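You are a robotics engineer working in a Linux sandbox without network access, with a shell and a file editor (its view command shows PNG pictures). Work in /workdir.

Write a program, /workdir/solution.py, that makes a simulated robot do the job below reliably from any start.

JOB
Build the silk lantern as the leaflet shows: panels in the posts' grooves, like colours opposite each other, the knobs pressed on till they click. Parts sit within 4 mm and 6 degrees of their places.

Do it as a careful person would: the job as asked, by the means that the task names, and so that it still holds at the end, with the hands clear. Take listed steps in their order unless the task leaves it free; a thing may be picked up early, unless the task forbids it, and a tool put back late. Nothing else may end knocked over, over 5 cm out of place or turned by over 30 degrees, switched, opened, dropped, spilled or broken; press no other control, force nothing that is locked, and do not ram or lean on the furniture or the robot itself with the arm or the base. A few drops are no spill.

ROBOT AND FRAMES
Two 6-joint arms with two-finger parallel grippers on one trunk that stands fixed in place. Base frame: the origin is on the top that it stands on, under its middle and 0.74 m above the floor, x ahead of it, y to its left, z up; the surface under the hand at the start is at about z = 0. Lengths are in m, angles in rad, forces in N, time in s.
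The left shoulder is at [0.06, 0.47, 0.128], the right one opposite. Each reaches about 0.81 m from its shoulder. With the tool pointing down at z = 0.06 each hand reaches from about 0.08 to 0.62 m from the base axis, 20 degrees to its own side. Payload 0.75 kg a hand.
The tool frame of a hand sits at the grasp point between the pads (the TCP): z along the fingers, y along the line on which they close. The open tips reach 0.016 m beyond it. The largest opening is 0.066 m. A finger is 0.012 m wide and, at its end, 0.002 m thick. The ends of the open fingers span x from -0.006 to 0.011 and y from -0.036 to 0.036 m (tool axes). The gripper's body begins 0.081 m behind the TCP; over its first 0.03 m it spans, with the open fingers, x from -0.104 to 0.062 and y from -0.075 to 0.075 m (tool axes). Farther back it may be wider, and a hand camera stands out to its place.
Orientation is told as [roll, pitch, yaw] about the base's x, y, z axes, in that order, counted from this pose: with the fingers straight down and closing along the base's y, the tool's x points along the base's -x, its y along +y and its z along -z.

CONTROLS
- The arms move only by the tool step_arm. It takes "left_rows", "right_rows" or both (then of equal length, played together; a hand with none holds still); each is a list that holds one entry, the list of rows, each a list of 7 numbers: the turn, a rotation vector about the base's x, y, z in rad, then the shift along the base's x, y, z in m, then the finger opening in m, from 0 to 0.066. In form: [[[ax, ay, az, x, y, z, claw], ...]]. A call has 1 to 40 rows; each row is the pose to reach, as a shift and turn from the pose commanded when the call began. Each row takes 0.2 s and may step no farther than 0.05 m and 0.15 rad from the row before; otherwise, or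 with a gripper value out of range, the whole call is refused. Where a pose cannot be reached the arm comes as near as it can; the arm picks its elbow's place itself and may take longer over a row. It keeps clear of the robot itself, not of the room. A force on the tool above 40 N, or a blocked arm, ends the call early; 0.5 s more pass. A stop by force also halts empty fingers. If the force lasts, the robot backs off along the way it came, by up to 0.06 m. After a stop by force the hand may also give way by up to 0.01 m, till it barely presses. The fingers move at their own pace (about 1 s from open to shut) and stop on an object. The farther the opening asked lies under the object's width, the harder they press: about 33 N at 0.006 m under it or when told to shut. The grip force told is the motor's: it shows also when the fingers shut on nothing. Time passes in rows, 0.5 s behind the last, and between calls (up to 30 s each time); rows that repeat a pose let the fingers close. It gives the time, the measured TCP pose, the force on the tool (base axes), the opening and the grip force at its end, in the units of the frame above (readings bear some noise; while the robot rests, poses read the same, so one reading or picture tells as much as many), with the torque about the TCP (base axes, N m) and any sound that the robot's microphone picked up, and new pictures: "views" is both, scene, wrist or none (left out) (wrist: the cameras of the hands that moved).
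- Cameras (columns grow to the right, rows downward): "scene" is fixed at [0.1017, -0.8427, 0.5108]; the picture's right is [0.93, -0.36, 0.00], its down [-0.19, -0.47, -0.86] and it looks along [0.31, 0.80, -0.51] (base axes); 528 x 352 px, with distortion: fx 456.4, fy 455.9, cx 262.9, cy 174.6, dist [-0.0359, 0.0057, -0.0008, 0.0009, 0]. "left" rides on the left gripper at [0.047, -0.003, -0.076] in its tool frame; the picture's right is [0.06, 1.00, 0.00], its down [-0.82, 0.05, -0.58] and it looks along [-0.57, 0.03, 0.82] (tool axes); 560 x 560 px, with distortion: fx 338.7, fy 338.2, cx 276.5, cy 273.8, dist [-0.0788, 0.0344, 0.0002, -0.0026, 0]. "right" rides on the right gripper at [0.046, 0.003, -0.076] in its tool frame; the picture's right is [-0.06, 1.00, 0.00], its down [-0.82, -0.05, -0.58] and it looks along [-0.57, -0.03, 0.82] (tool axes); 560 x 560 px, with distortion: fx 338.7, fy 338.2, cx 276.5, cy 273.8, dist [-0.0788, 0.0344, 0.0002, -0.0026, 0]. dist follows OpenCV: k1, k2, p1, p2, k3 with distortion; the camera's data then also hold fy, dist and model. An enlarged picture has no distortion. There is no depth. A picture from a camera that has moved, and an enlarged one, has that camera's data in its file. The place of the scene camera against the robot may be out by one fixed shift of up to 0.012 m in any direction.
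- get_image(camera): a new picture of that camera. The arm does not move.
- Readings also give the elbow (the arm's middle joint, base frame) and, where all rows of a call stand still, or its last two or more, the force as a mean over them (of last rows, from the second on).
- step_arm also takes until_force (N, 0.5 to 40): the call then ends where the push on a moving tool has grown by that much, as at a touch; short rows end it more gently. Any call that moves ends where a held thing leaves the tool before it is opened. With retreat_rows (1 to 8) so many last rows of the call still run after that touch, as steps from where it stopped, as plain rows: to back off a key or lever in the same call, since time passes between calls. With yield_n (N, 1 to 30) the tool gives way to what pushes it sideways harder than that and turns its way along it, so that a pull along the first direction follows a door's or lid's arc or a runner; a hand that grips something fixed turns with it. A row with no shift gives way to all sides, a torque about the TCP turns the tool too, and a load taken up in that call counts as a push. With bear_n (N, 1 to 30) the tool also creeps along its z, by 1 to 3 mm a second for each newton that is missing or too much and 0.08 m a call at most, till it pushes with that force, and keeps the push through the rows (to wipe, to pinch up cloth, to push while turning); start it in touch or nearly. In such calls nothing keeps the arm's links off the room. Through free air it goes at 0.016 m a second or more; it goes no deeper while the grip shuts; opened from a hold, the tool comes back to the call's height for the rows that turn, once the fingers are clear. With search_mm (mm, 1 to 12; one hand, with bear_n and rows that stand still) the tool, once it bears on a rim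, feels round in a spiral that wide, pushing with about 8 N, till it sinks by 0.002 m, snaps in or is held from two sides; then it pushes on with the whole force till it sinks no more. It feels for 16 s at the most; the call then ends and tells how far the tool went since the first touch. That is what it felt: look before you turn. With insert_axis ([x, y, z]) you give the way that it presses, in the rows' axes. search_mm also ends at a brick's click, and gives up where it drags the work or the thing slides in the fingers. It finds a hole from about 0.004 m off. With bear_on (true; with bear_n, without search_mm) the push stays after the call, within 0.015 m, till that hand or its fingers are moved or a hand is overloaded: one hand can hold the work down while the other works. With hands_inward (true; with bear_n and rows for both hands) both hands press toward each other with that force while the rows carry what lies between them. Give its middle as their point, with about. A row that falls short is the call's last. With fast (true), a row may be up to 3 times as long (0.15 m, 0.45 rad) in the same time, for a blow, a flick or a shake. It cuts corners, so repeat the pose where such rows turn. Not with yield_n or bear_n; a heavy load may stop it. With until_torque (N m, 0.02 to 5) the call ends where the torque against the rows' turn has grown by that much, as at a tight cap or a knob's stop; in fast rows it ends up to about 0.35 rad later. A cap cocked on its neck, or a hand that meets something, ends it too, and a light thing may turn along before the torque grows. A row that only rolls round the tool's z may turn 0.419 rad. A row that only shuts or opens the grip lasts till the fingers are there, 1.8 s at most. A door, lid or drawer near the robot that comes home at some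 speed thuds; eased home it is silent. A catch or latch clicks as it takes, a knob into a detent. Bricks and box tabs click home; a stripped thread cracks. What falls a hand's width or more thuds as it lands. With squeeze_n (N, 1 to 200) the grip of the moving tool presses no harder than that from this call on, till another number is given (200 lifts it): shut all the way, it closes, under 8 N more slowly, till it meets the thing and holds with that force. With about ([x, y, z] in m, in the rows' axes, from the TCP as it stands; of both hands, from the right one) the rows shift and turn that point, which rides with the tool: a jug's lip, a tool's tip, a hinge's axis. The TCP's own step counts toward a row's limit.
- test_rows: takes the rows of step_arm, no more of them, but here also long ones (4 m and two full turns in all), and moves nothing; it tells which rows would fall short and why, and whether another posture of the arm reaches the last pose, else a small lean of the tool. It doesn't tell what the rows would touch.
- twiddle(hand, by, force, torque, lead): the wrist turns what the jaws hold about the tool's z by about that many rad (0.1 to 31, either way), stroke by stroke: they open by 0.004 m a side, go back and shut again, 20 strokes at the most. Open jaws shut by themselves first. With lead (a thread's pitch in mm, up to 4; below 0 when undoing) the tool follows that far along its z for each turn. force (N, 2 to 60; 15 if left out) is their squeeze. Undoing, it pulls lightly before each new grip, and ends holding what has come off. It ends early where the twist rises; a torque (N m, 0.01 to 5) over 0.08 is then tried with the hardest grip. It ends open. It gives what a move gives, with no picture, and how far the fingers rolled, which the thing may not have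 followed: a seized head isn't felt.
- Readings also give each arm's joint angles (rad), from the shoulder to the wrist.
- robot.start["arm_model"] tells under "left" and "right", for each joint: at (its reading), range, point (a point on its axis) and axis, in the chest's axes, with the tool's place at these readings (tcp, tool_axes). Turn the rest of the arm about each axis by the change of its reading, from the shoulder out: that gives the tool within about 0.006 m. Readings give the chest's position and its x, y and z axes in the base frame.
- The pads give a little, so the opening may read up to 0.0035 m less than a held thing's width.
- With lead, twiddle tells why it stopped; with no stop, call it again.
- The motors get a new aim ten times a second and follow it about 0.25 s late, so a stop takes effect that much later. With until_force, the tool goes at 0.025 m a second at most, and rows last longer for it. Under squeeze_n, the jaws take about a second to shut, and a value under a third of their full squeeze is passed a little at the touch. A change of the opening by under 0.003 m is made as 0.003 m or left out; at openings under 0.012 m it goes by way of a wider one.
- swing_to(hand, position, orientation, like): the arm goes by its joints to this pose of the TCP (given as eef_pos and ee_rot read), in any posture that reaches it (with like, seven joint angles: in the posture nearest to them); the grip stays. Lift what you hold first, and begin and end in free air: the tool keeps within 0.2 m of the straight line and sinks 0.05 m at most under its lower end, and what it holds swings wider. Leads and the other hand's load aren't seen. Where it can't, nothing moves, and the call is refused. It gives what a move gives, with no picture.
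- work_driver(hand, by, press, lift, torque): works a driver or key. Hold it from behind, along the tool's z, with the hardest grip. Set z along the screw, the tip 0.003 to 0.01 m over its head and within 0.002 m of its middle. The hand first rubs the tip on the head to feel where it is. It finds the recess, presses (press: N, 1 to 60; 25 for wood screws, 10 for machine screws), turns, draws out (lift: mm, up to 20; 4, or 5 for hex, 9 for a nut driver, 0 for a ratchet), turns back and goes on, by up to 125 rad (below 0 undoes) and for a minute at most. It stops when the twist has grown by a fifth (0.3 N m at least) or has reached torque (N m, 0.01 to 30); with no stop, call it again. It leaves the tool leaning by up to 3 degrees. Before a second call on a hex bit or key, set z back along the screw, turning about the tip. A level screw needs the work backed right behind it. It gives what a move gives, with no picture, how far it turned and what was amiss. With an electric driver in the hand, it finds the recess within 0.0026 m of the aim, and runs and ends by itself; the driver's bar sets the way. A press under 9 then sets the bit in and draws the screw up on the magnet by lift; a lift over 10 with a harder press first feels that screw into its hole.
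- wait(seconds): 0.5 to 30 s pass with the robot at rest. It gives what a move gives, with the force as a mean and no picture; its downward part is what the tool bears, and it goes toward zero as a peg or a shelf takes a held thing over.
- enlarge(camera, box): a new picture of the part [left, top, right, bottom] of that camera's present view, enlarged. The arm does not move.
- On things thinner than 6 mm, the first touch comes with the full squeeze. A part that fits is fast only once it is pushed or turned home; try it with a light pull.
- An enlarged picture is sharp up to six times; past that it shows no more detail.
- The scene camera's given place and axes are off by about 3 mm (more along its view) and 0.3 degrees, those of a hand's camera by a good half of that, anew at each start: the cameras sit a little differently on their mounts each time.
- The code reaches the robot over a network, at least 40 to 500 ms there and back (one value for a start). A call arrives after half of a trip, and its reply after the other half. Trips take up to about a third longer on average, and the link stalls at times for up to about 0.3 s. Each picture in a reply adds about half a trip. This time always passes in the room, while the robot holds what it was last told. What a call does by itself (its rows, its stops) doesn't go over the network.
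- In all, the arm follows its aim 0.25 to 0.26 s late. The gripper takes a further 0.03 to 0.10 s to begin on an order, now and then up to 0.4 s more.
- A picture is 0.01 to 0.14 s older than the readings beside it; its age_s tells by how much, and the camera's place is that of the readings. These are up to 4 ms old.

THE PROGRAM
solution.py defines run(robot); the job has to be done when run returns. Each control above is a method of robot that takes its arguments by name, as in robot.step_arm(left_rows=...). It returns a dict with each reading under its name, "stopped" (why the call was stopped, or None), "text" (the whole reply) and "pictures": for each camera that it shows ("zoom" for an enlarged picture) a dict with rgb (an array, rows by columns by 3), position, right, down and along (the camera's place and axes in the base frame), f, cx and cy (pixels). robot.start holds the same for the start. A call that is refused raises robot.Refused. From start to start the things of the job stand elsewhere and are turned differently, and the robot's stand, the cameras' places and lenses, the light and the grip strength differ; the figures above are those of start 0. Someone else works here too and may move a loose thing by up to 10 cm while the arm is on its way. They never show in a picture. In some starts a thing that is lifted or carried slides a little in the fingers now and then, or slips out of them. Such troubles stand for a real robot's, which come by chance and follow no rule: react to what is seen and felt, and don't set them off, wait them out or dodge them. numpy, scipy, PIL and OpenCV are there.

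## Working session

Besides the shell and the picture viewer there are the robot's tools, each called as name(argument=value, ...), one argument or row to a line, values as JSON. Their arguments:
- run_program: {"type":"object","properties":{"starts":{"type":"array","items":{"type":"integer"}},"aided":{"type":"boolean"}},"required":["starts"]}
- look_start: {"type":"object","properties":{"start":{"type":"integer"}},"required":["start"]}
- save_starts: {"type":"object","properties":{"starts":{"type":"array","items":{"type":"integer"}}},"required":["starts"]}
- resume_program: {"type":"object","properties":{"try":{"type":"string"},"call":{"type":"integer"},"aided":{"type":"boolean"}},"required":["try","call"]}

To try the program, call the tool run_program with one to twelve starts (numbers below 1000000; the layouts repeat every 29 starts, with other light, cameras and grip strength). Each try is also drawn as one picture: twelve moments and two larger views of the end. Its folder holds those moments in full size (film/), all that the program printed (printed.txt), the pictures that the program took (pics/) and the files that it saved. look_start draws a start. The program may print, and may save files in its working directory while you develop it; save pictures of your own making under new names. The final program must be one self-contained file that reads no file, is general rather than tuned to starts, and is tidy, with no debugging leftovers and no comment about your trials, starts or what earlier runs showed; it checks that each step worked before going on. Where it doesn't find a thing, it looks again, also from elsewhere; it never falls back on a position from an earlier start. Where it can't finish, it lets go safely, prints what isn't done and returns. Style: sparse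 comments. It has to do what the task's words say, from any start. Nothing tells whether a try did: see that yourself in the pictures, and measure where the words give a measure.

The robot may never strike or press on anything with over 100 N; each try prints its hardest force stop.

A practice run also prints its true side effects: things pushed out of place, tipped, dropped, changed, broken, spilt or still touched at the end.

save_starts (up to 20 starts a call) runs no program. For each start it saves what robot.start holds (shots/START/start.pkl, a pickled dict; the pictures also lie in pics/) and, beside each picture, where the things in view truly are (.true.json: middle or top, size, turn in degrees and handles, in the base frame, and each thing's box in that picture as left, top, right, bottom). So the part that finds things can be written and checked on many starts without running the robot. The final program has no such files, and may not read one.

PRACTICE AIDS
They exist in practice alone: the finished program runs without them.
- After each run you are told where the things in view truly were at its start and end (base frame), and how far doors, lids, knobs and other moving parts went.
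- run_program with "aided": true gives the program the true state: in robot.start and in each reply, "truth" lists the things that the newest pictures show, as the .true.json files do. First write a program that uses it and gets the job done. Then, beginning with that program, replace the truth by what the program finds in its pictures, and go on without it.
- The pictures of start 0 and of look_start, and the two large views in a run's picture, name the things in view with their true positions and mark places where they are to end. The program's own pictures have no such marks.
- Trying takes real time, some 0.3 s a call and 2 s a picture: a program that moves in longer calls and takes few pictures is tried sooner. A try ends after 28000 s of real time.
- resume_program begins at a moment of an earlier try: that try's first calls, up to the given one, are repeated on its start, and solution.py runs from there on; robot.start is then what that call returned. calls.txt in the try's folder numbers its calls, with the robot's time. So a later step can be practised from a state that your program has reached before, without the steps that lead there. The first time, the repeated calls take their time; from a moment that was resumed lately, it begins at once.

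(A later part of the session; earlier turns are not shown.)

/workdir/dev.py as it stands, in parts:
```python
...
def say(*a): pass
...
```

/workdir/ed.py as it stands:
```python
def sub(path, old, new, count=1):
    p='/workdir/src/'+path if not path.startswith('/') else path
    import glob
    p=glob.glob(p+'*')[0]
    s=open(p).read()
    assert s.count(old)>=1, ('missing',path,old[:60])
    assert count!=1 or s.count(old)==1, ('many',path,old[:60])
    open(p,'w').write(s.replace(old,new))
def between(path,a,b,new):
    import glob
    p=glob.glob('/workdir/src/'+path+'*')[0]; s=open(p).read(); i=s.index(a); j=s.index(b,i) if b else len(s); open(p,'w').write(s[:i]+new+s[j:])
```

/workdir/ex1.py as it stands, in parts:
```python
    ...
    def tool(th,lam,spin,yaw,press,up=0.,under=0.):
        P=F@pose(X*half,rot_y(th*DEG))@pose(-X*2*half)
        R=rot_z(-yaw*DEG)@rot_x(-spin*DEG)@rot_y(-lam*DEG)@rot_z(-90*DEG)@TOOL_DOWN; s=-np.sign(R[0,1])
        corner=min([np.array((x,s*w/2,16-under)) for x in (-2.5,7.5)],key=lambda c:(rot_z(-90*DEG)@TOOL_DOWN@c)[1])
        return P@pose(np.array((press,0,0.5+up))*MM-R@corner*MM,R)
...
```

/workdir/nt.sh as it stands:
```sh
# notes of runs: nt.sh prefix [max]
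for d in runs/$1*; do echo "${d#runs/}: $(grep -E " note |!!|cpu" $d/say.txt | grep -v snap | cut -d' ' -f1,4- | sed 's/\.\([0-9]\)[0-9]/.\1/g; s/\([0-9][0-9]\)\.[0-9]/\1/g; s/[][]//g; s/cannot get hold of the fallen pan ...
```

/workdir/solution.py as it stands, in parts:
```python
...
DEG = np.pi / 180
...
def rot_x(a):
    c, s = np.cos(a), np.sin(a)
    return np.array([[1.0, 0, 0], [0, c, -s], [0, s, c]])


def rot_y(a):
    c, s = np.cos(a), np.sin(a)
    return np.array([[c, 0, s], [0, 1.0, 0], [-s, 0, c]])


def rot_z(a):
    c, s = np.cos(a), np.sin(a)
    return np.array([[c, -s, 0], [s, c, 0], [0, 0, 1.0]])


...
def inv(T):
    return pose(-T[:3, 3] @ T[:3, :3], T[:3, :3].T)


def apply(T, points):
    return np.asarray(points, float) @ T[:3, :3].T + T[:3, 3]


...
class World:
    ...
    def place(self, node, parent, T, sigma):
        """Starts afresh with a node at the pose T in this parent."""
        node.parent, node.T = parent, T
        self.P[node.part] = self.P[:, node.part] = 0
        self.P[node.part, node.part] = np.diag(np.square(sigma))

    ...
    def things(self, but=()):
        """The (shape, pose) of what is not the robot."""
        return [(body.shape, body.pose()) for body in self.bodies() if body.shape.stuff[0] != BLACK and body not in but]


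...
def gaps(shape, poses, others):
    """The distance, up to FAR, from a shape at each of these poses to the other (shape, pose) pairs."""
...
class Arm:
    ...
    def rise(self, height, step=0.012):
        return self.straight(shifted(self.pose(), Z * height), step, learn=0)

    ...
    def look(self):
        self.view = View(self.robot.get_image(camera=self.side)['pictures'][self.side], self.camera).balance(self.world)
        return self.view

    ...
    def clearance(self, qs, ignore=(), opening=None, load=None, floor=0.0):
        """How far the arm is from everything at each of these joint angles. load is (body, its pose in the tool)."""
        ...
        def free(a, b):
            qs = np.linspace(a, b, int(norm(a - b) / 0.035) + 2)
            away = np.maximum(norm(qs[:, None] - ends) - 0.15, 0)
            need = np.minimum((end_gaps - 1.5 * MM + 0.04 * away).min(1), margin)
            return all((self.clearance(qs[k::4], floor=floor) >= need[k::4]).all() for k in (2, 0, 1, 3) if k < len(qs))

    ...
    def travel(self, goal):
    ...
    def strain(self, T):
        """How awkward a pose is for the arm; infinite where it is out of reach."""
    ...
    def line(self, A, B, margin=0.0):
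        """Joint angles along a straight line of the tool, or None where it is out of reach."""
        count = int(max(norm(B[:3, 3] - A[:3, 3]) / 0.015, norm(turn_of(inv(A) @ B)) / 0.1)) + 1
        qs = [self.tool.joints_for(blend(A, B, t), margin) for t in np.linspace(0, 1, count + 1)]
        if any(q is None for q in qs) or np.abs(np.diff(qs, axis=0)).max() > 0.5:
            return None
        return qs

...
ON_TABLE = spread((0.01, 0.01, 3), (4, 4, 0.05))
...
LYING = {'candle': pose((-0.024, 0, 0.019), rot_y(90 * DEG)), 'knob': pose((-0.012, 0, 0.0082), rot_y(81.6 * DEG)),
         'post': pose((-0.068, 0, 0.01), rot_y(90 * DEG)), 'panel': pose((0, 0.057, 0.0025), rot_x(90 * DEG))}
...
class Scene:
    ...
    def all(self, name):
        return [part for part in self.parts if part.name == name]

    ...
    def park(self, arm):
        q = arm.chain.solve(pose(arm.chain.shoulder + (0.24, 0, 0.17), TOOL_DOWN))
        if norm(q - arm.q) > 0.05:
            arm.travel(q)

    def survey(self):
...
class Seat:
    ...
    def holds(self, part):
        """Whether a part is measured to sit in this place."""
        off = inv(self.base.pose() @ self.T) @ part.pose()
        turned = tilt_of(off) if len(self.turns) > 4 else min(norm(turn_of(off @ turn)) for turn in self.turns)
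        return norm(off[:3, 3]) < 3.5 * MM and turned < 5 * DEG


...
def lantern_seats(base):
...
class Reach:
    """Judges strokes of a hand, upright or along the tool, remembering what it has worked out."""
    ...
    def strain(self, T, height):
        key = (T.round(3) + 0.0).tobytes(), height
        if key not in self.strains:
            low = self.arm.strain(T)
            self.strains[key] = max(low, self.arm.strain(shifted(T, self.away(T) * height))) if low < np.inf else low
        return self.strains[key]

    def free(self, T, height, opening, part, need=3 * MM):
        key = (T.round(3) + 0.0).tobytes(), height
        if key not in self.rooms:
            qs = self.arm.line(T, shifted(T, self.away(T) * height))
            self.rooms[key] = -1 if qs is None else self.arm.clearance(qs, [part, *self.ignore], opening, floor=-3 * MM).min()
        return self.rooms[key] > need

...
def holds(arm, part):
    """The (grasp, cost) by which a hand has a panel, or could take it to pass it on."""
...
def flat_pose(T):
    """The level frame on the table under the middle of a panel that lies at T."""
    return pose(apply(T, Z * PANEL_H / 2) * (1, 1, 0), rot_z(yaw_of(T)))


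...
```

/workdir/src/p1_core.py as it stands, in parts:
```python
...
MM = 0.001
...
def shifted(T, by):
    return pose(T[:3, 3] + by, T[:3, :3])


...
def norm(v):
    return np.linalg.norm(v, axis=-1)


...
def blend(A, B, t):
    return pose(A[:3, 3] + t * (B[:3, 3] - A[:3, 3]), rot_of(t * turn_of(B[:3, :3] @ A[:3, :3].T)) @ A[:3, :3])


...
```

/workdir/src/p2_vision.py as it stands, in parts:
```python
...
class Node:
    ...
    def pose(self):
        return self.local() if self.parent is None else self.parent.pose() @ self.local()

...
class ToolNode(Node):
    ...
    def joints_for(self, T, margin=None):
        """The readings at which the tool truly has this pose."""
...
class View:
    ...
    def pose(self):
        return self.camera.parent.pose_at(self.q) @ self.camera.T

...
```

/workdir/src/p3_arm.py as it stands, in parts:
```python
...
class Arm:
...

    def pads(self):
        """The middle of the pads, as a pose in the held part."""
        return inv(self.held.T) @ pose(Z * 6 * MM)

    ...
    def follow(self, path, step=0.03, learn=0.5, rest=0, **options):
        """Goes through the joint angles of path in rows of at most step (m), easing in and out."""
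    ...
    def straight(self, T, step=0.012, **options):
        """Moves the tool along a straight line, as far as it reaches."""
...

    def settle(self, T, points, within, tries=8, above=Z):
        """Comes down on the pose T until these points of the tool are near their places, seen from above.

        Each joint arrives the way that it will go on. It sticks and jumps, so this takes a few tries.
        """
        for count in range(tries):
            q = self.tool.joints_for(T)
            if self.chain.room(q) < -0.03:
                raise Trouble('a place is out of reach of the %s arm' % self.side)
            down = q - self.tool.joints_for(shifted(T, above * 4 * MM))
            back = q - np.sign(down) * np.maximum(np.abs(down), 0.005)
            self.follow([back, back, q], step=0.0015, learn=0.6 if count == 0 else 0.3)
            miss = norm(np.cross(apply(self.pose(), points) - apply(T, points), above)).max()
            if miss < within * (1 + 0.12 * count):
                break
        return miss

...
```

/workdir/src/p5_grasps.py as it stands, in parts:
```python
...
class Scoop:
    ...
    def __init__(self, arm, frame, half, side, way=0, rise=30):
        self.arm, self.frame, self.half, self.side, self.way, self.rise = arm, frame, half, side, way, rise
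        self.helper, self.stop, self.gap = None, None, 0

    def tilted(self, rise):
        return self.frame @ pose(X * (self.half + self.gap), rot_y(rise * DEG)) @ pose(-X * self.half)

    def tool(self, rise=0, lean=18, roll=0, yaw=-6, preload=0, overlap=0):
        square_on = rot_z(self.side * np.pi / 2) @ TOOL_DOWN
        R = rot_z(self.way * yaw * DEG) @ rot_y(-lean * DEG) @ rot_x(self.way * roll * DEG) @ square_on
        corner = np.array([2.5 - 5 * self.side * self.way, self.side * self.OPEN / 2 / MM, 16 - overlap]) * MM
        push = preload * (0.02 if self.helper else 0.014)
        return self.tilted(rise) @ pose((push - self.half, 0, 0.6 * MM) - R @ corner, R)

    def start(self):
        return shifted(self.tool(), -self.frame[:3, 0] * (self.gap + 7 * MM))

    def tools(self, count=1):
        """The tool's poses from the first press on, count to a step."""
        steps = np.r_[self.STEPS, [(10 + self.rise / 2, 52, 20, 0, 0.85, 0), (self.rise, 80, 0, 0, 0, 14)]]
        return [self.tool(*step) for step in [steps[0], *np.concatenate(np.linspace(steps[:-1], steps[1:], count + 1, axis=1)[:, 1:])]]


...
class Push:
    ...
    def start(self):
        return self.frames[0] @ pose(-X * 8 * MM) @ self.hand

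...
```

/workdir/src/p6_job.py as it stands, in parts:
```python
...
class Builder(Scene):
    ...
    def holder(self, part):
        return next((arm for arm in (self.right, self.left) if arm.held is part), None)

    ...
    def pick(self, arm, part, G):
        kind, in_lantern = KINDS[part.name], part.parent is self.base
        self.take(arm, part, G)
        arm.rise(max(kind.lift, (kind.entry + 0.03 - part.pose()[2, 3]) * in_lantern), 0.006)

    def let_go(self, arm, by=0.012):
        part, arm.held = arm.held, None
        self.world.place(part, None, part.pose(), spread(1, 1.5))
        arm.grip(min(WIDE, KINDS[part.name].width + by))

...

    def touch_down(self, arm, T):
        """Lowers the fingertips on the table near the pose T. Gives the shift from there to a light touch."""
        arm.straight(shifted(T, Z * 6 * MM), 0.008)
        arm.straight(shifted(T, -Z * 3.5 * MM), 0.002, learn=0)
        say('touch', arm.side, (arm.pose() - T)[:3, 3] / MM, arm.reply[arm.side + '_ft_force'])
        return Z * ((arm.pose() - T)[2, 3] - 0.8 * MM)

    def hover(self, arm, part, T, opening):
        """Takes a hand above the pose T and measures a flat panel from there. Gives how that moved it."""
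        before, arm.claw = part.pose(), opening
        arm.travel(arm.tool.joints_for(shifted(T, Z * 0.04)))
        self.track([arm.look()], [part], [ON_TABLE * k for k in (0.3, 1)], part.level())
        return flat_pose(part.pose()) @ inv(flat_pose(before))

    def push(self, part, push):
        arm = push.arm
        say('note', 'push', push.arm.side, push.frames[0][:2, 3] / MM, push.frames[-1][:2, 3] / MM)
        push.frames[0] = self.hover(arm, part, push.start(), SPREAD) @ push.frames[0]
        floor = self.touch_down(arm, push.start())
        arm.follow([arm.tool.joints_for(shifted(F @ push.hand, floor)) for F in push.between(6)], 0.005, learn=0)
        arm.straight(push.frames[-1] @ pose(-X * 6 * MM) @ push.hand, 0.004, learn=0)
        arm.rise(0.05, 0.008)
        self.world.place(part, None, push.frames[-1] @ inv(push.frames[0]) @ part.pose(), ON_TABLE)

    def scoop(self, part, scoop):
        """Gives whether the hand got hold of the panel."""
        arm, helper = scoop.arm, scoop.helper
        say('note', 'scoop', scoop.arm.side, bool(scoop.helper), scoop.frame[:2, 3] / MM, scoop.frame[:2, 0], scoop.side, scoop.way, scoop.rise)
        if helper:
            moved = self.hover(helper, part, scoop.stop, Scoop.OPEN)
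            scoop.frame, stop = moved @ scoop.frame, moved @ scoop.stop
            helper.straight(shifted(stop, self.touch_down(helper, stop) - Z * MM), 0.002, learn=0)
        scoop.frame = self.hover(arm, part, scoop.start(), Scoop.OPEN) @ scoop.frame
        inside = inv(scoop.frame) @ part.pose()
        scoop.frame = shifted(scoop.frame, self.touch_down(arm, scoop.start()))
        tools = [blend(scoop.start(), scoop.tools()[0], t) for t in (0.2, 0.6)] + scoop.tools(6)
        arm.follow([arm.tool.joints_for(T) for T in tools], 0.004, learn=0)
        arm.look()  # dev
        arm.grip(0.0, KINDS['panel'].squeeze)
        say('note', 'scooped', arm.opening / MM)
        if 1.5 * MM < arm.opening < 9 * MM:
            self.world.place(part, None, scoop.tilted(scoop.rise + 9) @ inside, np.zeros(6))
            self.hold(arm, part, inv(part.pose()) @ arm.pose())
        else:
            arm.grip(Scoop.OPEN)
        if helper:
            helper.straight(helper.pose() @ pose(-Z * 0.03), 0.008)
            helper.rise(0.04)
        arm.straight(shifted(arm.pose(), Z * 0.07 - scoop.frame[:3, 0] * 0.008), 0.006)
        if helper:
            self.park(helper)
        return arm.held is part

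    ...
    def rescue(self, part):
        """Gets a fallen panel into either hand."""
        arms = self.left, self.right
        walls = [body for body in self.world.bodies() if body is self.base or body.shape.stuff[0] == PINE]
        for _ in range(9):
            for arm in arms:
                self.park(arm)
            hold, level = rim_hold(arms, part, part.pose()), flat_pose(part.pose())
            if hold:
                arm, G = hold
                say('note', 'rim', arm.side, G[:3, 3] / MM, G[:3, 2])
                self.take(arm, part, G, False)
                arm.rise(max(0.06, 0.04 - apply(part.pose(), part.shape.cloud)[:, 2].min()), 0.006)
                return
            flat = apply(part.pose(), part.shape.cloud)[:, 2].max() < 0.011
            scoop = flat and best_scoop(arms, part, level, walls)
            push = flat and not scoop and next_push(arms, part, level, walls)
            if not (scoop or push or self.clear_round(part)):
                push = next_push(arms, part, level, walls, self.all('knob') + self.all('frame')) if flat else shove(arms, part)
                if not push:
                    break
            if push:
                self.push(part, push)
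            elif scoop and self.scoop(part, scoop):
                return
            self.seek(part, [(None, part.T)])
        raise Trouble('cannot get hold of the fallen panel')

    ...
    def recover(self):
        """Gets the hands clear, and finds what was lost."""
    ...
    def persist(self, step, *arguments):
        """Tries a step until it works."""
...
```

```bash
cd /workdir && export OMP_NUM_THREADS=1 && cat > /tmp/e.py <<'E'
import sys; sys.path.insert(0,'/workdir')
from ed import *
between('p6','    def touch_down(','    def hover(','''    def touch_down(self, arm, T):
        """Feels for the table under the pose T. Gives the shift from there to just clear of it."""
        for height in (0.01, 0.007):
            arm.straight(shifted(T, Z * height), 0.008)
        rest = arm.force()
        for height in np.arange(5, -5, -1.2) * MM:
            if not arm.straight(shifted(T, Z * height), 0.002, learn=0) or (arm.force() - rest)[2] > 4:
                break
        say('touch', arm.side, height / MM, (arm.pose() - T)[:3, 3] / MM, arm.force())
        return Z * (np.clip((arm.pose() - T)[2, 3], 0, 4 * MM) + 0.8 * MM)

''')
sub('p6','''        arm.follow([arm.tool.joints_for(shifted(F @ push.hand, floor)) for F in push.between(6)], 0.005, learn=0)
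        arm.straight(push.frames[-1] @ pose(-X * 6 * MM) @ push.hand, 0.004, learn=0)
''','''        arm.glide([shifted(F @ push.hand, floor) for F in push.between(6)])
        arm.straight(shifted(push.frames[-1] @ pose(-X * 6 * MM) @ push.hand, floor + Z * 2 * MM), 0.004, learn=0)
''')
sub('p6','self.touch_down(helper, stop) - Z * MM), 0.002, learn=0)','self.touch_down(helper, stop) - Z * 1.5 * MM), 0.002, learn=0)')
sub('p6','''        tools = [blend(scoop.start(), scoop.tools()[0], t) for t in (0.2, 0.6)] + scoop.tools(6)
        arm.follow([arm.tool.joints_for(T) for T in tools], 0.004, learn=0)
''','''        arm.glide([scoop.start(), blend(scoop.start(), scoop.tool(), 0.7)])
        for _ in range(3):
            if arm.follow([arm.tool.joints_for(T) for T in [scoop.tool(), *scoop.tools(6)]], 0.004, learn=0):
                break
            scoop.frame, scoop.preload = shifted(scoop.frame, Z * 0.5 * MM), scoop.preload * 0.75
            arm.straight(shifted(scoop.start(), Z * MM), 0.004, learn=0)
''')
sub('p6',"scoop.frame, stop = moved @ scoop.frame, moved @ scoop.stop","scoop.frame, stop, scoop.preload = moved @ scoop.frame, moved @ scoop.stop, 0.02")
sub('p5',"self.helper, self.stop, self.gap = None, None, 0","self.helper, self.stop, self.gap, self.preload = None, None, 0, 0.014")
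sub('p5','''        push = preload * (0.02 if self.helper else 0.014)
        return self.tilted(rise) @ pose((push - self.half, 0, 0.6 * MM) - R @ corner, R)''','''        return self.tilted(rise) @ pose((push * self.preload - self.half, 0, 0.6 * MM) - R @ corner, R)''')
sub('p5',"yaw=-6, preload=0, overlap=0","yaw=-6, push=0, overlap=0")
sub('p3','''    def settle(self''','''    def glide(self, poses):
        """Goes through poses just above the table in short moves, keeping to their height."""
        lift = 0
        for A, B in zip(poses, poses[1:]):
            for share in np.linspace(0, 1, int(norm((A - B)[:3, 3]) / 0.012) + 2)[1:]:
                T = blend(A, B, share)
                arrived = self.straight(shifted(T, Z * lift), 0.005, learn=0.3)
                lift += 0.7 * MM * (not arrived or self.force()[2] > 10) - 0.5 * np.clip((self.pose() - T)[2, 3], -2 * MM, 2 * MM)
                say('  glide', (self.pose() - T)[:3, 3] / MM, lift / MM, self.force())

    def settle(self''')
sub('p3','''    def pads(self):''','''    def force(self):
        return np.array(self.reply[self.side + '_ft_force'])

    def pads(self):''')
E
python /tmp/e.py; cat exh.py ex1.py; cat t2.py
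```

```text
BOX=[120,140,320,340]
def setup(b):
    global L,part,ims,F,half
    L=b.left; part=[p for p in b.all('panel') if not p.parent][0]; ims=[]
    T=part.pose(); mid=apply(T,part.shape.middle)*(1,1,0)
    ax=max([T[:3,0],-T[:3,0],T[:3,2],-T[:3,2]],key=lambda v:v[0]); half=0.048 if abs(ax@T[:3,0])>0.7 else 0.057
    F=pose(mid,rot_z(np.arctan2(ax[1],ax[0])))
def rep(tag,T,pic=True):
    print(tag,(F[:3,:3].T@(L.pose()-T)[:3,3]/MM).round(1),(turn_of(inv(F)@L.pose()@inv(T)@F)/DEG).round(1),L.reply['left_ft_force'],round(L.opening/MM,1),L.reply['stopped'])
    if pic:
        im=cv2.resize(L.robot.enlarge(camera='left',box=BOX)['pictures']['zoom']['rgb'],(350,350)); cv2.putText(im,str(tag),(5,20),0,0.6,(255,0,0),2); ims.append(im)
def save():
    while len(ims)%4: ims.append(ims[0]*0)
    cv2.imwrite('a.png',np.vstack([np.hstack(ims[k:k+4]) for k in range(0,len(ims),4)])[...,::-1])

def onward(T0,Ts,step):
    q=L.q; L.q=L.tool.joints_for(T0); L.follow([L.tool.joints_for(T) for T in Ts],step,learn=0)
BOX=[120,140,320,340]
def setup(b):
    global L,part,ims,F,half
    L=b.left; part=[p for p in b.all('panel') if not p.parent][0]; ims=[]
    T=part.pose(); mid=apply(T,part.shape.middle)*(1,1,0)
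    ax=max([T[:3,0],-T[:3,0],T[:3,2],-T[:3,2]],key=lambda v:v[0]); half=0.048 if abs(ax@T[:3,0])>0.7 else 0.057
    F=pose(mid,rot_z(np.arctan2(ax[1],ax[0])))
def rep(tag,T,pic=True):
    print(tag,(F[:3,:3].T@(L.pose()-T)[:3,3]/MM).round(1),(turn_of(inv(F)@L.pose()@inv(T)@F)/DEG).round(1),L.reply['left_ft_force'],round(L.opening/MM,1),L.reply['stopped'])
    if pic:
        im=cv2.resize(L.robot.enlarge(camera='left',box=BOX)['pictures']['zoom']['rgb'],(350,350)); cv2.putText(im,str(tag),(5,20),0,0.6,(255,0,0),2); ims.append(im)
def save():
    while len(ims)%4: ims.append(ims[0]*0)
    cv2.imwrite('a.png',np.vstack([np.hstack(ims[k:k+4]) for k in range(0,len(ims),4)])[...,::-1])

def onward(T0,Ts,step):
    q=L.q; L.q=L.tool.joints_for(T0); L.follow([L.tool.joints_for(T) for T in Ts],step,learn=0)
def exp(b):
    setup(b); w=56; L.claw=w*MM
    def tool(th,lam,spin,yaw,press,up=0.,under=0.):
        P=F@pose(X*half,rot_y(th*DEG))@pose(-X*2*half)
        R=rot_z(-yaw*DEG)@rot_x(-spin*DEG)@rot_y(-lam*DEG)@rot_z(-90*DEG)@TOOL_DOWN; s=-np.sign(R[0,1])
        corner=min([np.array((x,s*w/2,16-under)) for x in (-2.5,7.5)],key=lambda c:(rot_z(-90*DEG)@TOOL_DOWN@c)[1])
        return P@pose(np.array((press,0,0.5+up))*MM-R@corner*MM,R)
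    def go(tag,A,B,n=6,pic=True,step=0.004):
        Ts=[tool(*a) for a in np.linspace(A,B,n+1)[1:]]
        print(' strain',round(max(map(L.strain,Ts)),2),end=' ')
        onward(tool(*A),Ts,step); rep(tag,Ts[-1],pic); return B
    L.travel(L.tool.joints_for(tool(0,14,0,-6,-8,40)))
    L.straight(tool(0,14,0,-6,-8,4),0.008)
    s=go('touch',(0,14,0,-6,-8,4,0),(0,14,0,-6,-8,-1,0),2,False)
    s=go('press',s,(0,14,0,-6,14,-0.5,0))
    s=go('lift',s,(18,24,0,-6,14,0,0))
    s=go('spin',s,(18,24,35,-6,14,0,0))
    s=go('yaw',s,(18,24,35,14,14,0,0))
    s=go('raise',s,(35,50,35,34,12,0,0))
    s=go('raise2',s,(45,65,20,36,2,0,8))
    s=go('raise3',s,(55,80,0,0,0,0,14))
    L.grip(0,30); rep('grip',L.pose()); save()
exec(open('dev.py').read())
import time
def truth_world(w,s):
    B={}
    for k,t in enumerate(things(s)):
        n=t['name'].split()[-1]; sh={'base':base_shape,'candle':candle_shape,'post':post_shape,'frame':frame_shape,'knob':knob_shape,'panel':lambda:panel_shape(PINK if 'pink' in t['name'] else TEAL)}.get(n)
        if sh: B[n+str(k)]=Node(w,n+str(k),None,pose((*t['centre'][:2],t['foot_top_z'][0]),rot_z(t['yaw']*DEG)),spread((.01,.01,.4),(.4,.4,.05)) if n not in('post','panel') else spread((1.5 if n=='panel' else .3,.3,.4),(2 if n=='panel' else .4,2 if n=='panel' else .4,.1)),sh())
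    ps=[b for n,b in B.items() if 'post' in n]; Node(w,'holder',None,pose((*np.mean([b.T[:2,3] for b in ps],0),0),ps[0].T[:3,:3]),shape=plain_shape((-50,-50,0),(50,50,28),PINE))
    ps=[b for n,b in B.items() if 'panel' in n]; Node(w,'rack',None,pose((*np.mean([b.T[:2,3] for b in ps],0),0),ps[0].T[:3,:3]),shape=plain_shape((-58,-90,0),(58,90,28),PINE))
    return B
def replay(L,arms):
    for n,kw,r in L[1:]:
        if 'right_eef_pos' in r:
            for a in arms.values(): a.note(r)
        if n=='get_image': yield arms[kw['camera']],View(r['pictures'][kw['camera']],arms[kw['camera']].camera).balance(arms['right'].world)
```

```bash
cd /workdir && export OMP_NUM_THREADS=1 && rm -f v/a.png; (timeout 550 python a10.py x 0 1 2 3 5 6 > /tmp/o1.txt 2>&1 &) ; timeout 550 python a10.py x 9 10 11 12 13 14 2>&1 | cut -c1-200; sleep 5; cat /tmp/o1.txt | cut -c1-200
```

```text
9 (0.17 0.08)l Rh 1s | (0.26 0.03)r Rw 2s | (0.25 0.06)l Rh 0s | (0.21 0.14) Lh 0s
10 (0.24 0.15)XX 1s | (0.44 -0.14)XX 1s | (0.45 -0.12)XX 0s | (0.26 0.14)XX 1s
11 (0.21 0.12)l Rh 0s | (0.41 -0.20)XX 0s | (0.19 0.11)l Rh 0s | (0.21 0.15)XX 16s
12 (0.39 -0.17)XX 1s | (0.40 -0.21)rrr Rw 8s | (0.36 -0.22)XX 1s | (0.18 0.01)XX 1s
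13 (0.35 -0.04)XX 0s | (0.35 -0.03)XX 0s | (0.33 0.14)XX 0s | (0.35 0.14)XX 5s
14 (0.36 0.15)XX 1s | (0.30 -0.02)XX 2s | (0.33 -0.07) Lw 0s | (0.35 -0.05)l Rw 1s
Counter({'XX': 15, 'ok': 9})
0 (0.18 -0.20)rr Rw 4s | (0.20 -0.13)XX 1s | (0.28 0.15)ll Lw 2s | (0.19 -0.24)rr Rw 3s
1 (0.35 0.09)XX 1s | (0.36 0.12)XX 4s | (0.34 0.12)XX 6s | (0.36 0.09)XX 4s
2 (0.27 -0.05)XX 0s | (0.31 -0.01)XX 2s | (0.33 0.13)XX 2s | (0.32 0.02)XX 2s
3 (0.19 -0.16)r Rh 1s | (0.20 -0.08)l Lh 0s | (0.29 -0.02) Lh 0s | (0.33 -0.09)rr Rw 4s
```

```bash
cd /workdir && sleep 20; cat /tmp/o1.txt | tail -3 | cut -c1-200; ls -la v/a.png
```

```text
5 (0.29 0.14)XX 1s | (0.17 -0.15)XX 10s | (0.19 -0.14)XX 1s | (0.18 -0.13)XX 12s
6 (0.41 -0.21)r Rw 0s | (0.40 0.15) Lw 0s | (0.43 -0.18)XX 1s | (0.43 -0.19)rr Rw 3s
Counter({'XX': 14, 'ok': 10})
-rw-r--r-- 1 agent agent 15488 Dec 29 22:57 v/a.png
```

View /workdir/v/a.png

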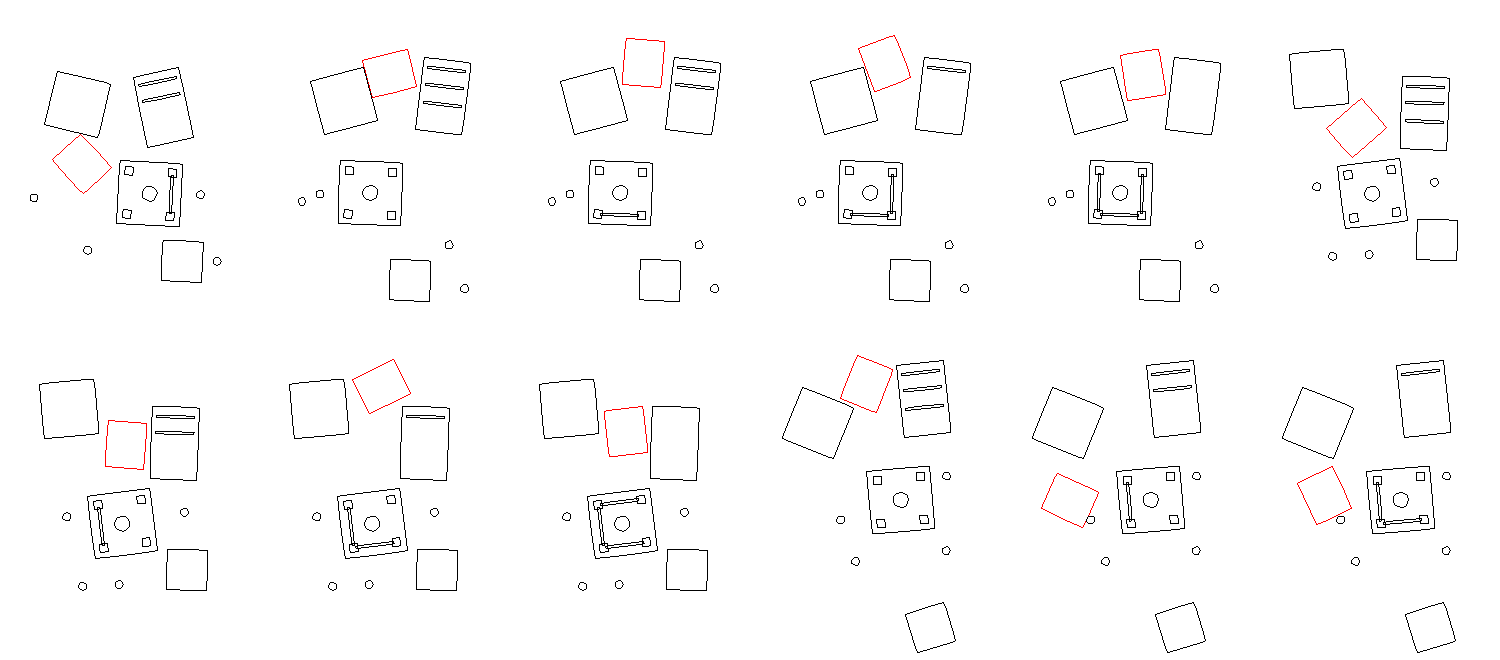

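```bash
cd /workdir && export OMP_NUM_THREADS=1 && rm -f v/a.png; (timeout 550 python a10.py f 0 1 2 3 5 6 15 16 > /tmp/o1.txt 2>&1 &) ; sleep 1; timeout 550 python a10.py f 9 10 11 12 13 14 17 18 19 2>&1 | cut -c1-200; sleep 15; cat /tmp/o1.txt | cut -c1-200
```

```text
9 (0.18 -0.08)XX 19s | (0.17 0.08)l Rh 1s | (0.26 0.03)r Rw 1s | (0.25 0.06) Rh 0s
10 (0.21 0.05)l Lw 2s | (0.23 0.09)ll Lw 2s | (0.25 0.10)l Rw 1s | (0.25 -0.07)l Lw 1s
11 (0.21 -0.05)l Rw 2s | (0.21 0.12)l Rh 0s | (0.27 -0.01)r Rh 1s | (0.41 -0.20)XX 0s
12 (0.24 0.13)l Lw 3s | (0.30 0.12)l Lw 1s | (0.36 0.13)l Lw 1s | (0.19 0.12)l Lw 7s
13 (0.19 0.13) Lh 0s | (0.19 -0.07)lr Rw 3s | (0.24 0.06)l Lh 1s | (0.20 -0.01)r Rh 2s
14 (0.30 -0.02)r Rw 2s | (0.23 0.01)l Lh 1s | (0.30 0.11)ll Lw 5s | (0.36 0.15)l Lw 0s
17 (0.23 -0.10)r Rw 1s | (0.19 0.15)ll Lh 2s | (0.22 -0.07)r Lh 1s | (0.27 0.09)l Lh 0s
18 (0.28 0.04)ll Lw 5s | (0.30 -0.20)XX 0s | (0.21 0.00)r Rh 2s | (0.28 0.10)l Lh 1s
19 (0.29 0.12)l Rh 4s | (0.26 0.04)r Lh 5s | (0.26 0.12)l Rw 7s | (0.28 -0.00)l Rw 2s
Counter({'ok': 33, 'XX': 3})
0 (0.18 -0.20)rr Rw 5s | (0.21 0.04)lr Rh 5s | (0.19 0.08) Lh 0s | (0.25 0.02)r Lw 2s
1 (0.31 0.13)lll Lw 27s | (0.26 0.07)l Lw 3s | (0.21 0.14)l Rh 1s | (0.34 0.06)l Lw 1s
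2 (0.25 0.01)l Rw 2s | (0.29 0.02)l Lw 1s | (0.27 -0.05)XX 2s | (0.26 0.12)ll Lw 9s
3 (0.19 -0.16)r Rh 1s | (0.20 -0.08)l Lh 0s | (0.29 -0.02) Lh 0s | (0.25 0.01) Rh 0s
5 (0.19 -0.10)r Rh 2s | (0.18 0.15)l Lw 2s | (0.29 0.14)l Lw 1s | (0.30 0.07)l Lw 1s
6 (0.17 0.14)ll Lh 18s | (0.29 0.10)ll Lw 8s | (0.26 0.10)l Lw 2s | (0.39 0.14)l Lw 1s
```

View /workdir/v/a.png

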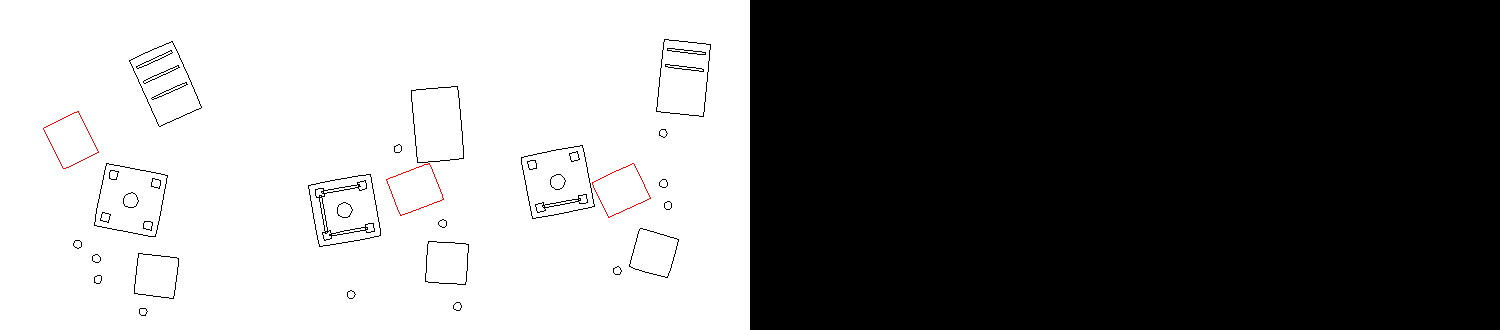

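```bash
cd /workdir && export OMP_NUM_THREADS=1 && cat > scenF.py <<'E'


# ---- dev scenario: lays a panel flat, and rescues it
def build(b):
    b.survey(); b.seats=lantern_seats(b.base); R=np.random.default_rng(int(abs(b.robot.start['right_eef_pos'][0])*1e4)+SEED)
    for k,s in enumerate(b.seats[1:5]): b.world.keep_out['ph%d'%k]=b.shapes['plain post'],s.pose()
    part=min(b.all('panel'),key=lambda p:p.pose()[1,3])
    for arm in (b.left,b.right):
        h=holds(arm,part)
        if h: break
    b.pick(arm,part,h[0][0])
    for n in range(ROUNDS):
        arm=b.holder(part); b.park(b.right if arm is b.left else b.left)
        far=apply(part.T,part.shape.middle); others=b.world.things(but=[part])
        for _ in range(20000):
            T=pose(R.uniform((.15,-.3,0),(.42,.15,0)),rot_z(R.uniform(0,7))@rot_x(R.choice((-1,1))*R.uniform(35,70)*DEG)@rot_y(R.integers(4)*np.pi/2))@pose(-part.shape.middle)
            T=shifted(T,Z*(.004-apply(T,part.shape.cloud)[:,2].min())); H=T@inv(part.T)
            if H[2,3]<.035 or arm.strain(H)>2 or gaps(part.shape,(flat_pose(T)@LYING['panel'])[None],others)[0]<.012: continue
            qs=arm.line(H,H@pose(-Z*.05))
            if qs is not None and arm.clearance(qs,[part],.04,floor=0).min()>.008 and Reach(arm).free(H,.05,.01,part): break
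        else: say('note','NOPLACE'); return
        arm.travel(arm.tool.joints_for(shifted(H,Z*.05))); arm.straight(H,.008); b.let_go(arm,.035); arm.straight(H@pose(-Z*.05)); arm.rise(.04)
        b.world.place(part,None,flat_pose(T)@LYING['panel'],ON_TABLE); b.homes[part]=[(None,part.T)]; b.lost=[part]; say('note','LAID',n)
        def step():
            if not b.holder(part): b.rescue(part)
        try: b.recover(); b.persist(step)
        except Trouble as e: say('note','FAIL',e); return
        say('note','GOT',n,b.holder(part).side); b.holder(part).look()
Builder.build=build
E
cat > mkF.sh <<'E'
cd /workdir && cat src/p*.py devlog.py > solution.py; echo "SEED=${1:-0}; ROUNDS=${2:-4}" >> solution.py; cat scenF.py >> solution.py; python -c "import solution"
E
chmod +x mkF.sh; sed -i 's/^        for _ in range(9):$/        for _ in range(7):/' src/p6_job.py; ./mkF.sh 0 3
```

```text
(no output)
```

run_program(
  starts=[104,100,106,107],
)

```text
start 104: the program ran to its end; ended at 1516 s after 495 calls; force stops 1, the hardest at 40 N; side effects: lantern panel2 is still touched; picture: runs/047_start104/film.png
truly, at the start (base frame, m): lantern base middle [0.404, -0.162, 0.015], turned -9.0 degrees; battery candle middle [0.225, -0.303, 0.033], turned -38.0 degrees; grooved post middle [0.424, -0.443, 0.088], turned -78.0 degrees; grooved post middle [0.437, -0.501, 0.088], turned 12.0 degrees; grooved post middle [0.496, -0.489, 0.088], turned -78.0 degrees; grooved post middle [0.483, -0.43, 0.088], turned -168.0 degrees; pink silk panel middle [0.481, 0.11, 0.065], turned -18.0 degrees; teal silk panel middle [0.468, 0.071, 0.065], turned -18.0 degrees; pink silk panel middle [0.438, -0.021, 0.065], turned -18.0 degrees; teal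 silk panel middle [0.454, 0.027, 0.065], turned -18.0 degrees; lantern frame middle [0.188, 0.045, 0.006], turned 108.0 degrees; brass knob middle [0.242, -0.19, 0.013], turned 64.0 degrees; brass knob middle [0.333, -0.384, 0.013], turned -33.0 degrees; brass knob middle [0.271, -0.411, 0.013], turned -150.0 degrees; brass knob middle [0.285, -0.206, 0.013], turned 175.0 degrees; poppy stem middle [0.5, 0.357, 0.075], turned -90.0 degrees
truly, at the end (base frame, m): lantern base middle [0.404, -0.162, 0.015], turned -9.0 degrees; battery candle middle [0.225, -0.303, 0.033], turned -38.0 degrees; grooved post middle [0.424, -0.443, 0.088], turned -78.0 degrees; grooved post middle [0.437, -0.501, 0.088], turned 12.0 degrees; grooved post middle [0.496, -0.489, 0.088], turned -78.0 degrees; grooved post middle [0.483, -0.43, 0.088], turned -168.0 degrees; pink silk panel middle [0.481, 0.11, 0.065], turned -18.0 degrees; teal silk panel middle [0.468, 0.071, 0.065], turned -18.0 degrees; pink silk panel middle [0.291, -0.472, 0.245], turned -179.0 degrees; teal silk panel middle [0.454, 0.027, 0.065], turned -18.0 degrees; lantern frame middle [0.276, 0.104, 0.006], turned 120.0 degrees; brass knob middle [0.242, -0.19, 0.013], turned 64.0 degrees; brass knob middle [0.333, -0.384, 0.013], turned -33.0 degrees; brass knob middle [0.271, -0.411, 0.013], turned -150.0 degrees; brass knob middle [0.285, -0.206, 0.013], turned 175.0 degrees; leaf collar middle [0.26, 0.435, 0.011], turned -60.0 degrees

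start 100: the program ran to its end; ended at 221 s after 80 calls; force stops 0; side effects: none; picture: runs/047_start100/film.png
truly, at the start (base frame, m): lantern base middle [0.324, -0.206, 0.015], turned 31.0 degrees; battery candle middle [0.494, -0.165, 0.033], turned 66.0 degrees; grooved post middle [0.449, -0.402, 0.088], turned -96.0 degrees; grooved post middle [0.442, -0.461, 0.088], turned -6.0 degrees; grooved post middle [0.502, -0.468, 0.088], turned -96.0 degrees; grooved post middle [0.508, -0.408, 0.088], turned 174.0 degrees; pink silk panel middle [0.475, 0.119, 0.065], turned 1.0 degrees; teal silk panel middle [0.476, 0.078, 0.065], turned 1.0 degrees; pink silk panel middle [0.478, -0.019, 0.065], turned 1.0 degrees; teal silk panel middle [0.477, 0.032, 0.065], turned 1.0 degrees; lantern frame middle [0.224, 0.054, 0.006], turned -53.0 degrees; brass knob middle [0.38, -0.498, 0.013], turned -152.0 degrees; brass knob middle [0.233, -0.358, 0.013], turned 70.0 degrees; brass knob middle [0.162, -0.317, 0.013], turned -47.0 degrees; poppy stem middle [0.5, 0.357, 0.075], turned -90.0 degrees; stepped block middle [0.365, 0.55, 0.027], turned -90.0 degrees
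truly, at the end (base frame, m): lantern base middle [0.324, -0.206, 0.015], turned 31.0 degrees; battery candle middle [0.494, -0.165, 0.033], turned 66.0 degrees; grooved post middle [0.449, -0.402, 0.088], turned -96.0 degrees; grooved post middle [0.442, -0.461, 0.088], turned -6.0 degrees; grooved post middle [0.502, -0.468, 0.088], turned -96.0 degrees; grooved post middle [0.508, -0.408, 0.088], turned 174.0 degrees; teal silk panel middle [0.476, 0.078, 0.065], turned 1.0 degrees; pink silk panel middle [0.155, -0.214, 0.002], turned -44.0 degrees; teal silk panel middle [0.477, 0.032, 0.065], turned 1.0 degrees; lantern frame middle [0.224, 0.054, 0.006], turned -53.0 degrees; brass knob middle [0.38, -0.498, 0.013], turned -152.0 degrees; brass knob middle [0.479, -0.526, 0.013], turned 91.0 degrees; brass knob middle [0.233, -0.358, 0.013], turned 70.0 degrees; brass knob middle [0.162, -0.317, 0.013], turned -47.0 degrees; leaf collar middle [0.26, 0.435, 0.011], turned -60.0 degrees; stepped block middle [0.365, 0.55, 0.027], turned -90.0 degrees
Setback: cannot get hold of the fallen panel
Setback: cannot get hold of the fallen panel
Setback: cannot get hold of the fallen panel
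Setback: cannot get hold of the fallen panel
Setback: cannot get hold of the fallen panel
Setback: cannot get hold of the fallen panel
Setback: cannot get hold of the fallen panel
Setback: cannot get hold of the fallen panel

start 106: the program ran to its end; ended at 990 s after 313 calls; force stops 0; side effects: none; picture: runs/047_start106/film.png
truly, at the start (base frame, m): lantern base middle [0.303, -0.207, 0.015], turned 19.0 degrees; battery candle middle [0.275, -0.38, 0.033], turned -91.0 degrees; grooved post middle [0.465, -0.346, 0.088], turned -87.0 degrees; grooved post middle [0.468, -0.406, 0.088], turned 3.0 degrees; grooved post middle [0.528, -0.403, 0.088], turned -87.0 degrees; grooved post middle [0.525, -0.343, 0.088], turned -177.0 degrees; pink silk panel middle [0.484, 0.073, 0.065], turned -2.0 degrees; teal silk panel middle [0.482, 0.031, 0.065], turned -2.0 degrees; pink silk panel middle [0.479, -0.065, 0.065], turned -2.0 degrees; teal silk panel middle [0.481, -0.015, 0.065], turned -2.0 degrees; lantern frame middle [0.199, 0.051, 0.006], turned 136.0 degrees; brass knob middle [0.403, -0.436, 0.013], turned -76.0 degrees; brass knob middle [0.34, -0.408, 0.013], turned -132.0 degrees; brass knob middle [0.343, -0.356, 0.013], turned 112.0 degrees; brass knob middle [0.531, -0.141, 0.013], turned -50.0 degrees; stepped block middle [0.365, 0.55, 0.027], turned -90.0 degrees
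truly, at the end (base frame, m): lantern base middle [0.303, -0.207, 0.015], turned 19.0 degrees; battery candle middle [0.287, -0.444, 0.037], turned -102.0 degrees; grooved post middle [0.465, -0.346, 0.088], turned -87.0 degrees; grooved post middle [0.468, -0.406, 0.088], turned 3.0 degrees; grooved post middle [0.528, -0.403, 0.088], turned -87.0 degrees; grooved post middle [0.525, -0.343, 0.088], turned -177.0 degrees; pink silk panel middle [0.484, 0.073, 0.065], turned -2.0 degrees; teal silk panel middle [0.482, 0.031, 0.065], turned -2.0 degrees; pink silk panel middle [0.309, 0.013, 0.002], turned 140.0 degrees; teal silk panel middle [0.481, -0.015, 0.065], turned -2.0 degrees; lantern frame middle [0.248, -0.516, 0.032], turned 106.0 degrees; brass knob middle [0.403, -0.436, 0.013], turned -76.0 degrees; brass knob middle [0.34, -0.408, 0.013], turned -132.0 degrees; brass knob middle [0.343, -0.356, 0.013], turned 112.0 degrees; brass knob middle [0.531, -0.141, 0.013], turned -50.0 degrees; leaf collar middle [0.26, 0.435, 0.011], turned -60.0 degrees
Setback: cannot get hold of the fallen panel
Setback: cannot get hold of the fallen panel
Setback: cannot get hold of the fallen panel
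Setback: cannot get hold of the fallen panel
Setback: cannot get hold of the fallen panel
Setback: cannot get hold of the fallen panel
Setback: cannot get hold of the fallen panel
Setback: cannot get hold of the fallen panel

start 107: the program ran to its end; ended at 145 s after 49 calls; force stops 0; side effects: lantern panel2 is still touched; picture: runs/047_start107/film.png
truly, at the start (base frame, m): lantern base middle [0.247, -0.167, 0.015], turned -86.0 degrees; battery candle middle [0.086, -0.268, 0.033], turned -127.0 degrees; grooved post middle [0.412, -0.439, 0.088], turned -101.0 degrees; grooved post middle [0.401, -0.498, 0.088], turned -11.0 degrees; grooved post middle [0.459, -0.509, 0.088], turned -101.0 degrees; grooved post middle [0.471, -0.45, 0.088], turned 169.0 degrees; pink silk panel middle [0.425, 0.122, 0.065], turned -1.0 degrees; teal silk panel middle [0.425, 0.08, 0.065], turned -1.0 degrees; pink silk panel middle [0.423, -0.016, 0.065], turned -1.0 degrees; teal silk panel middle [0.424, 0.034, 0.065], turned -1.0 degrees; lantern frame middle [0.247, 0.03, 0.006], turned 104.0 degrees; brass knob middle [0.318, -0.331, 0.013], turned -72.0 degrees; brass knob middle [0.379, -0.13, 0.013], turned -48.0 degrees; brass knob middle [0.22, -0.501, 0.013], turned 8.0 degrees; brass knob middle [0.296, -0.376, 0.013], turned -118.0 degrees; panel holder middle [0.424, 0.055, 0.014], turned -91.0 degrees
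truly, at the end (base frame, m): lantern base middle [0.247, -0.167, 0.015], turned -86.0 degrees; battery candle middle [0.086, -0.268, 0.033], turned -127.0 degrees; grooved post middle [0.412, -0.439, 0.088], turned -101.0 degrees; grooved post middle [0.401, -0.498, 0.088], turned -11.0 degrees; grooved post middle [0.459, -0.509, 0.088], turned -101.0 degrees; grooved post middle [0.471, -0.45, 0.088], turned 169.0 degrees; pink silk panel middle [0.425, 0.122, 0.065], turned -1.0 degrees; teal silk panel middle [0.425, 0.08, 0.065], turned -1.0 degrees; pink silk panel middle [0.313, 0.472, 0.238], turned 1.0 degrees; teal silk panel middle [0.424, 0.034, 0.065], turned -1.0 degrees; lantern frame middle [0.247, 0.03, 0.006], turned 104.0 degrees; brass knob middle [0.318, -0.331, 0.013], turned -72.0 degrees; brass knob middle [0.379, -0.13, 0.013], turned -48.0 degrees; brass knob middle [0.22, -0.501, 0.013], turned 8.0 degrees; brass knob middle [0.296, -0.376, 0.013], turned -118.0 degrees; seed head middle [0.25, 0.345, 0.016], turned 90.0 degrees
```

```bash
cd /workdir; ./nt.sh 047 40; grep -h -E " touch |glide" runs/047_start104/say.txt | cut -d' ' -f1,3- | sed 's/\.\([0-9]\)[0-9]/.\1/g; s/[][]//g; s/  */ /g' | head -36 | tr '\n' '|'
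```

```text
047_start100: 51 LAID 0|65 found panel 1.5 155 -211 2.5 90|66 CANT|80 FAIL gave up after too many setbacks|80 55 325|
047_start104: 50 LAID 0|62 found panel 1.6 167 -143 6.3 89|64 aside False frame right 0.2 0.1 0.0 0.0 -1.0|88 found panel 1.5 167 -143 6.6 89|90 push right 167 -143 176 -94|115 found panel 1.4 176 -94 6.4 89|117 push right 176 -94 185 -45|142 found panel 1.6 186 -44 6.1 89|144 push right 186 -44 162 -40|166 found panel 1.4 162 -40 6.2 88|167 push right 162 -40 132 -35|196 found panel 1.5 133 -36 5.4 89|197 push right 133 -36 108 -31|226 found panel 1.4 108 -30 5.1 89|227 scoop left True 108 -30 -0.1 -0.9 1 -1 30|248 stopped in row 9 (left hand): force on tool passed its l|256 scooped 3.5|260 GOT 0 left|268 LAID 1|284 found panel 1.4 191 -55 2.5 90|286 push right 191 -55 155 15|315 found panel 1.6 153 15 3.9 89|317 scoop right True 153 15 -0.4 0.8 -1 1 30|347 scooped 0.0|368 found panel 1.5 143 36 2.5 90|370 scoop right True 143 36 -0.4 0.8 -1 1 30|400 scooped 3.5|405 GOT 1 right|410 thud |411 LAID 2|426 found panel 1.5 179 -39 6.7 88|427 push right 179 -39 168 -11|456 found panel 1.4 168 -12 4.4 89|457 scoop right True 168 -12 -0.3 0.9 -1 1 30|485 scooped 3.7|490 GOT 2 right|495 229 327|
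047_start106: 75 LAID 0|89 found panel 1.5 327 133 2.5 90|90 aside False frame right 0.1 -0.0 0.0 0.0 -1.0|116 found panel 1.5 327 133 4.1 89|117 push left 327 133 225 69|152 found panel 1.6 225 70 4.1 89|154 push right 225 70 161 171|186 found panel 1.5 169 167 2.5 90|187 aside False frame right 0.2 -0.5 0.0 0.0 -1.0|214 found panel 1.6 169 168 4.2 89|215 push left 169 168 148 155|241 found panel 1.6 148 155 3.7 89|242 scoop left True 148 155 0.4 -0.8 -1 1 30|272 scooped 3.7|276 GOT 0 left|282 LAID 1|297 found panel 1.5 306 16 2.5 90|299 CANT|313 FAIL gave up after too many setbacks|313 264 434|
047_start107: 46 NOPLACE|49 33 287|
98 touch right 1.4 -0.2 1.0 2.4 0.8 -0.2 14.3|99 glide -0.0 -0.8 0.3 -0.1 -1.4 -1.2 0.3|100 glide -0.8 0.6 -0.6 0.1 -0.2 -1.9 0.8|101 glide -0.1 -0.0 0.5 -0.0 -0.9 -2.6 -0.7|102 glide 0.3 0.5 -0.3 0.0 -0.6 -2.0 0.1|103 glide 0.0 0.2 -0.8 0.4 -0.1 -2.3 -0.1|125 touch right 1.4 -0.2 1.6 2.3 -0.8 0.9 9.6|126 glide 1.0 0.1 0.7 -0.3 -1.6 -2.8 -0.3|127 glide -0.3 0.4 -0.0 -0.3 0.1 -2.4 0.3|128 glide -0.7 -0.5 -0.5 -0.1 -0.2 -2.4 0.0|129 glide -0.8 -0.4 -0.7 0.2 -1.0 -3.3 0.3|130 glide -0.1 0.5 0.6 -0.0 -0.3 -1.1 -1.3|153 touch right 1.4 0.2 0.5 2.9 0.1 -0.9 6.7|154 glide 1.5 1.0 0.1 -0.0 1.9 3.6 -0.7|155 glide -0.4 0.6 0.5 -0.3 1.1 3.6 -0.2|156 glide 0.1 -0.2 0.3 -0.5 2.3 3.6 -0.8|157 glide 0.7 0.3 0.0 -0.5 2.6 3.3 -0.5|158 glide 0.1 0.7 -0.0 -0.5 1.4 2.9 0.0|176 touch right 1.4 0.1 0.2 1.7 -0.7 1.3 9.1|177 glide 0.5 -0.1 0.6 -0.3 1.8 3.6 -1.5|178 glide 0.8 0.4 0.6 -0.6 1.5 2.2 -0.1|179 glide 1.0 0.5 0.4 -0.8 1.7 5.0 0.3|180 glide 1.6 0.7 0.3 -1.0 2.4 4.4 -0.9|181 glide 2.5 -0.0 0.0 -1.0 2.1 2.9 0.8|206 touch right 1.4 0.0 -0.2 2.4 -0.3 -2.9 10.4|207 glide 0.2 -0.2 -0.4 0.2 2.0 3.8 -1.1|208 glide 0.0 -0.1 -0.2 0.3 0.4 3.0 -1.0|209 glide 0.1 0.0 0.4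 0.1 0.8 4.0 -1.5|210 glide 0.4 0.4 -0.4 0.3 1.6 3.9 -0.4|211 glide 0.1 -0.4 -0.1 0.4 0.7 3.6 -1.3|236 touch right 1.4 0.7 0.3 3.7 -0.8 -5.6 8.9|246 touch left 0.2 0.2 0.7 -0.7 1.0 0.7 5.8|247 glide 0.2 1.1 -1.4 0.7 -0.2 2.3 0.3|295 touch right 0.2 0.3 -0.2 1.1 -0.7 -2.2 14.2|296 glide 2.5 -2.5 -0.4 0.2 -1.2 -3.2 0.4|297 glide 0.0 0.3 -0.5 0.5 -0.9 -2.6 1.2|
```

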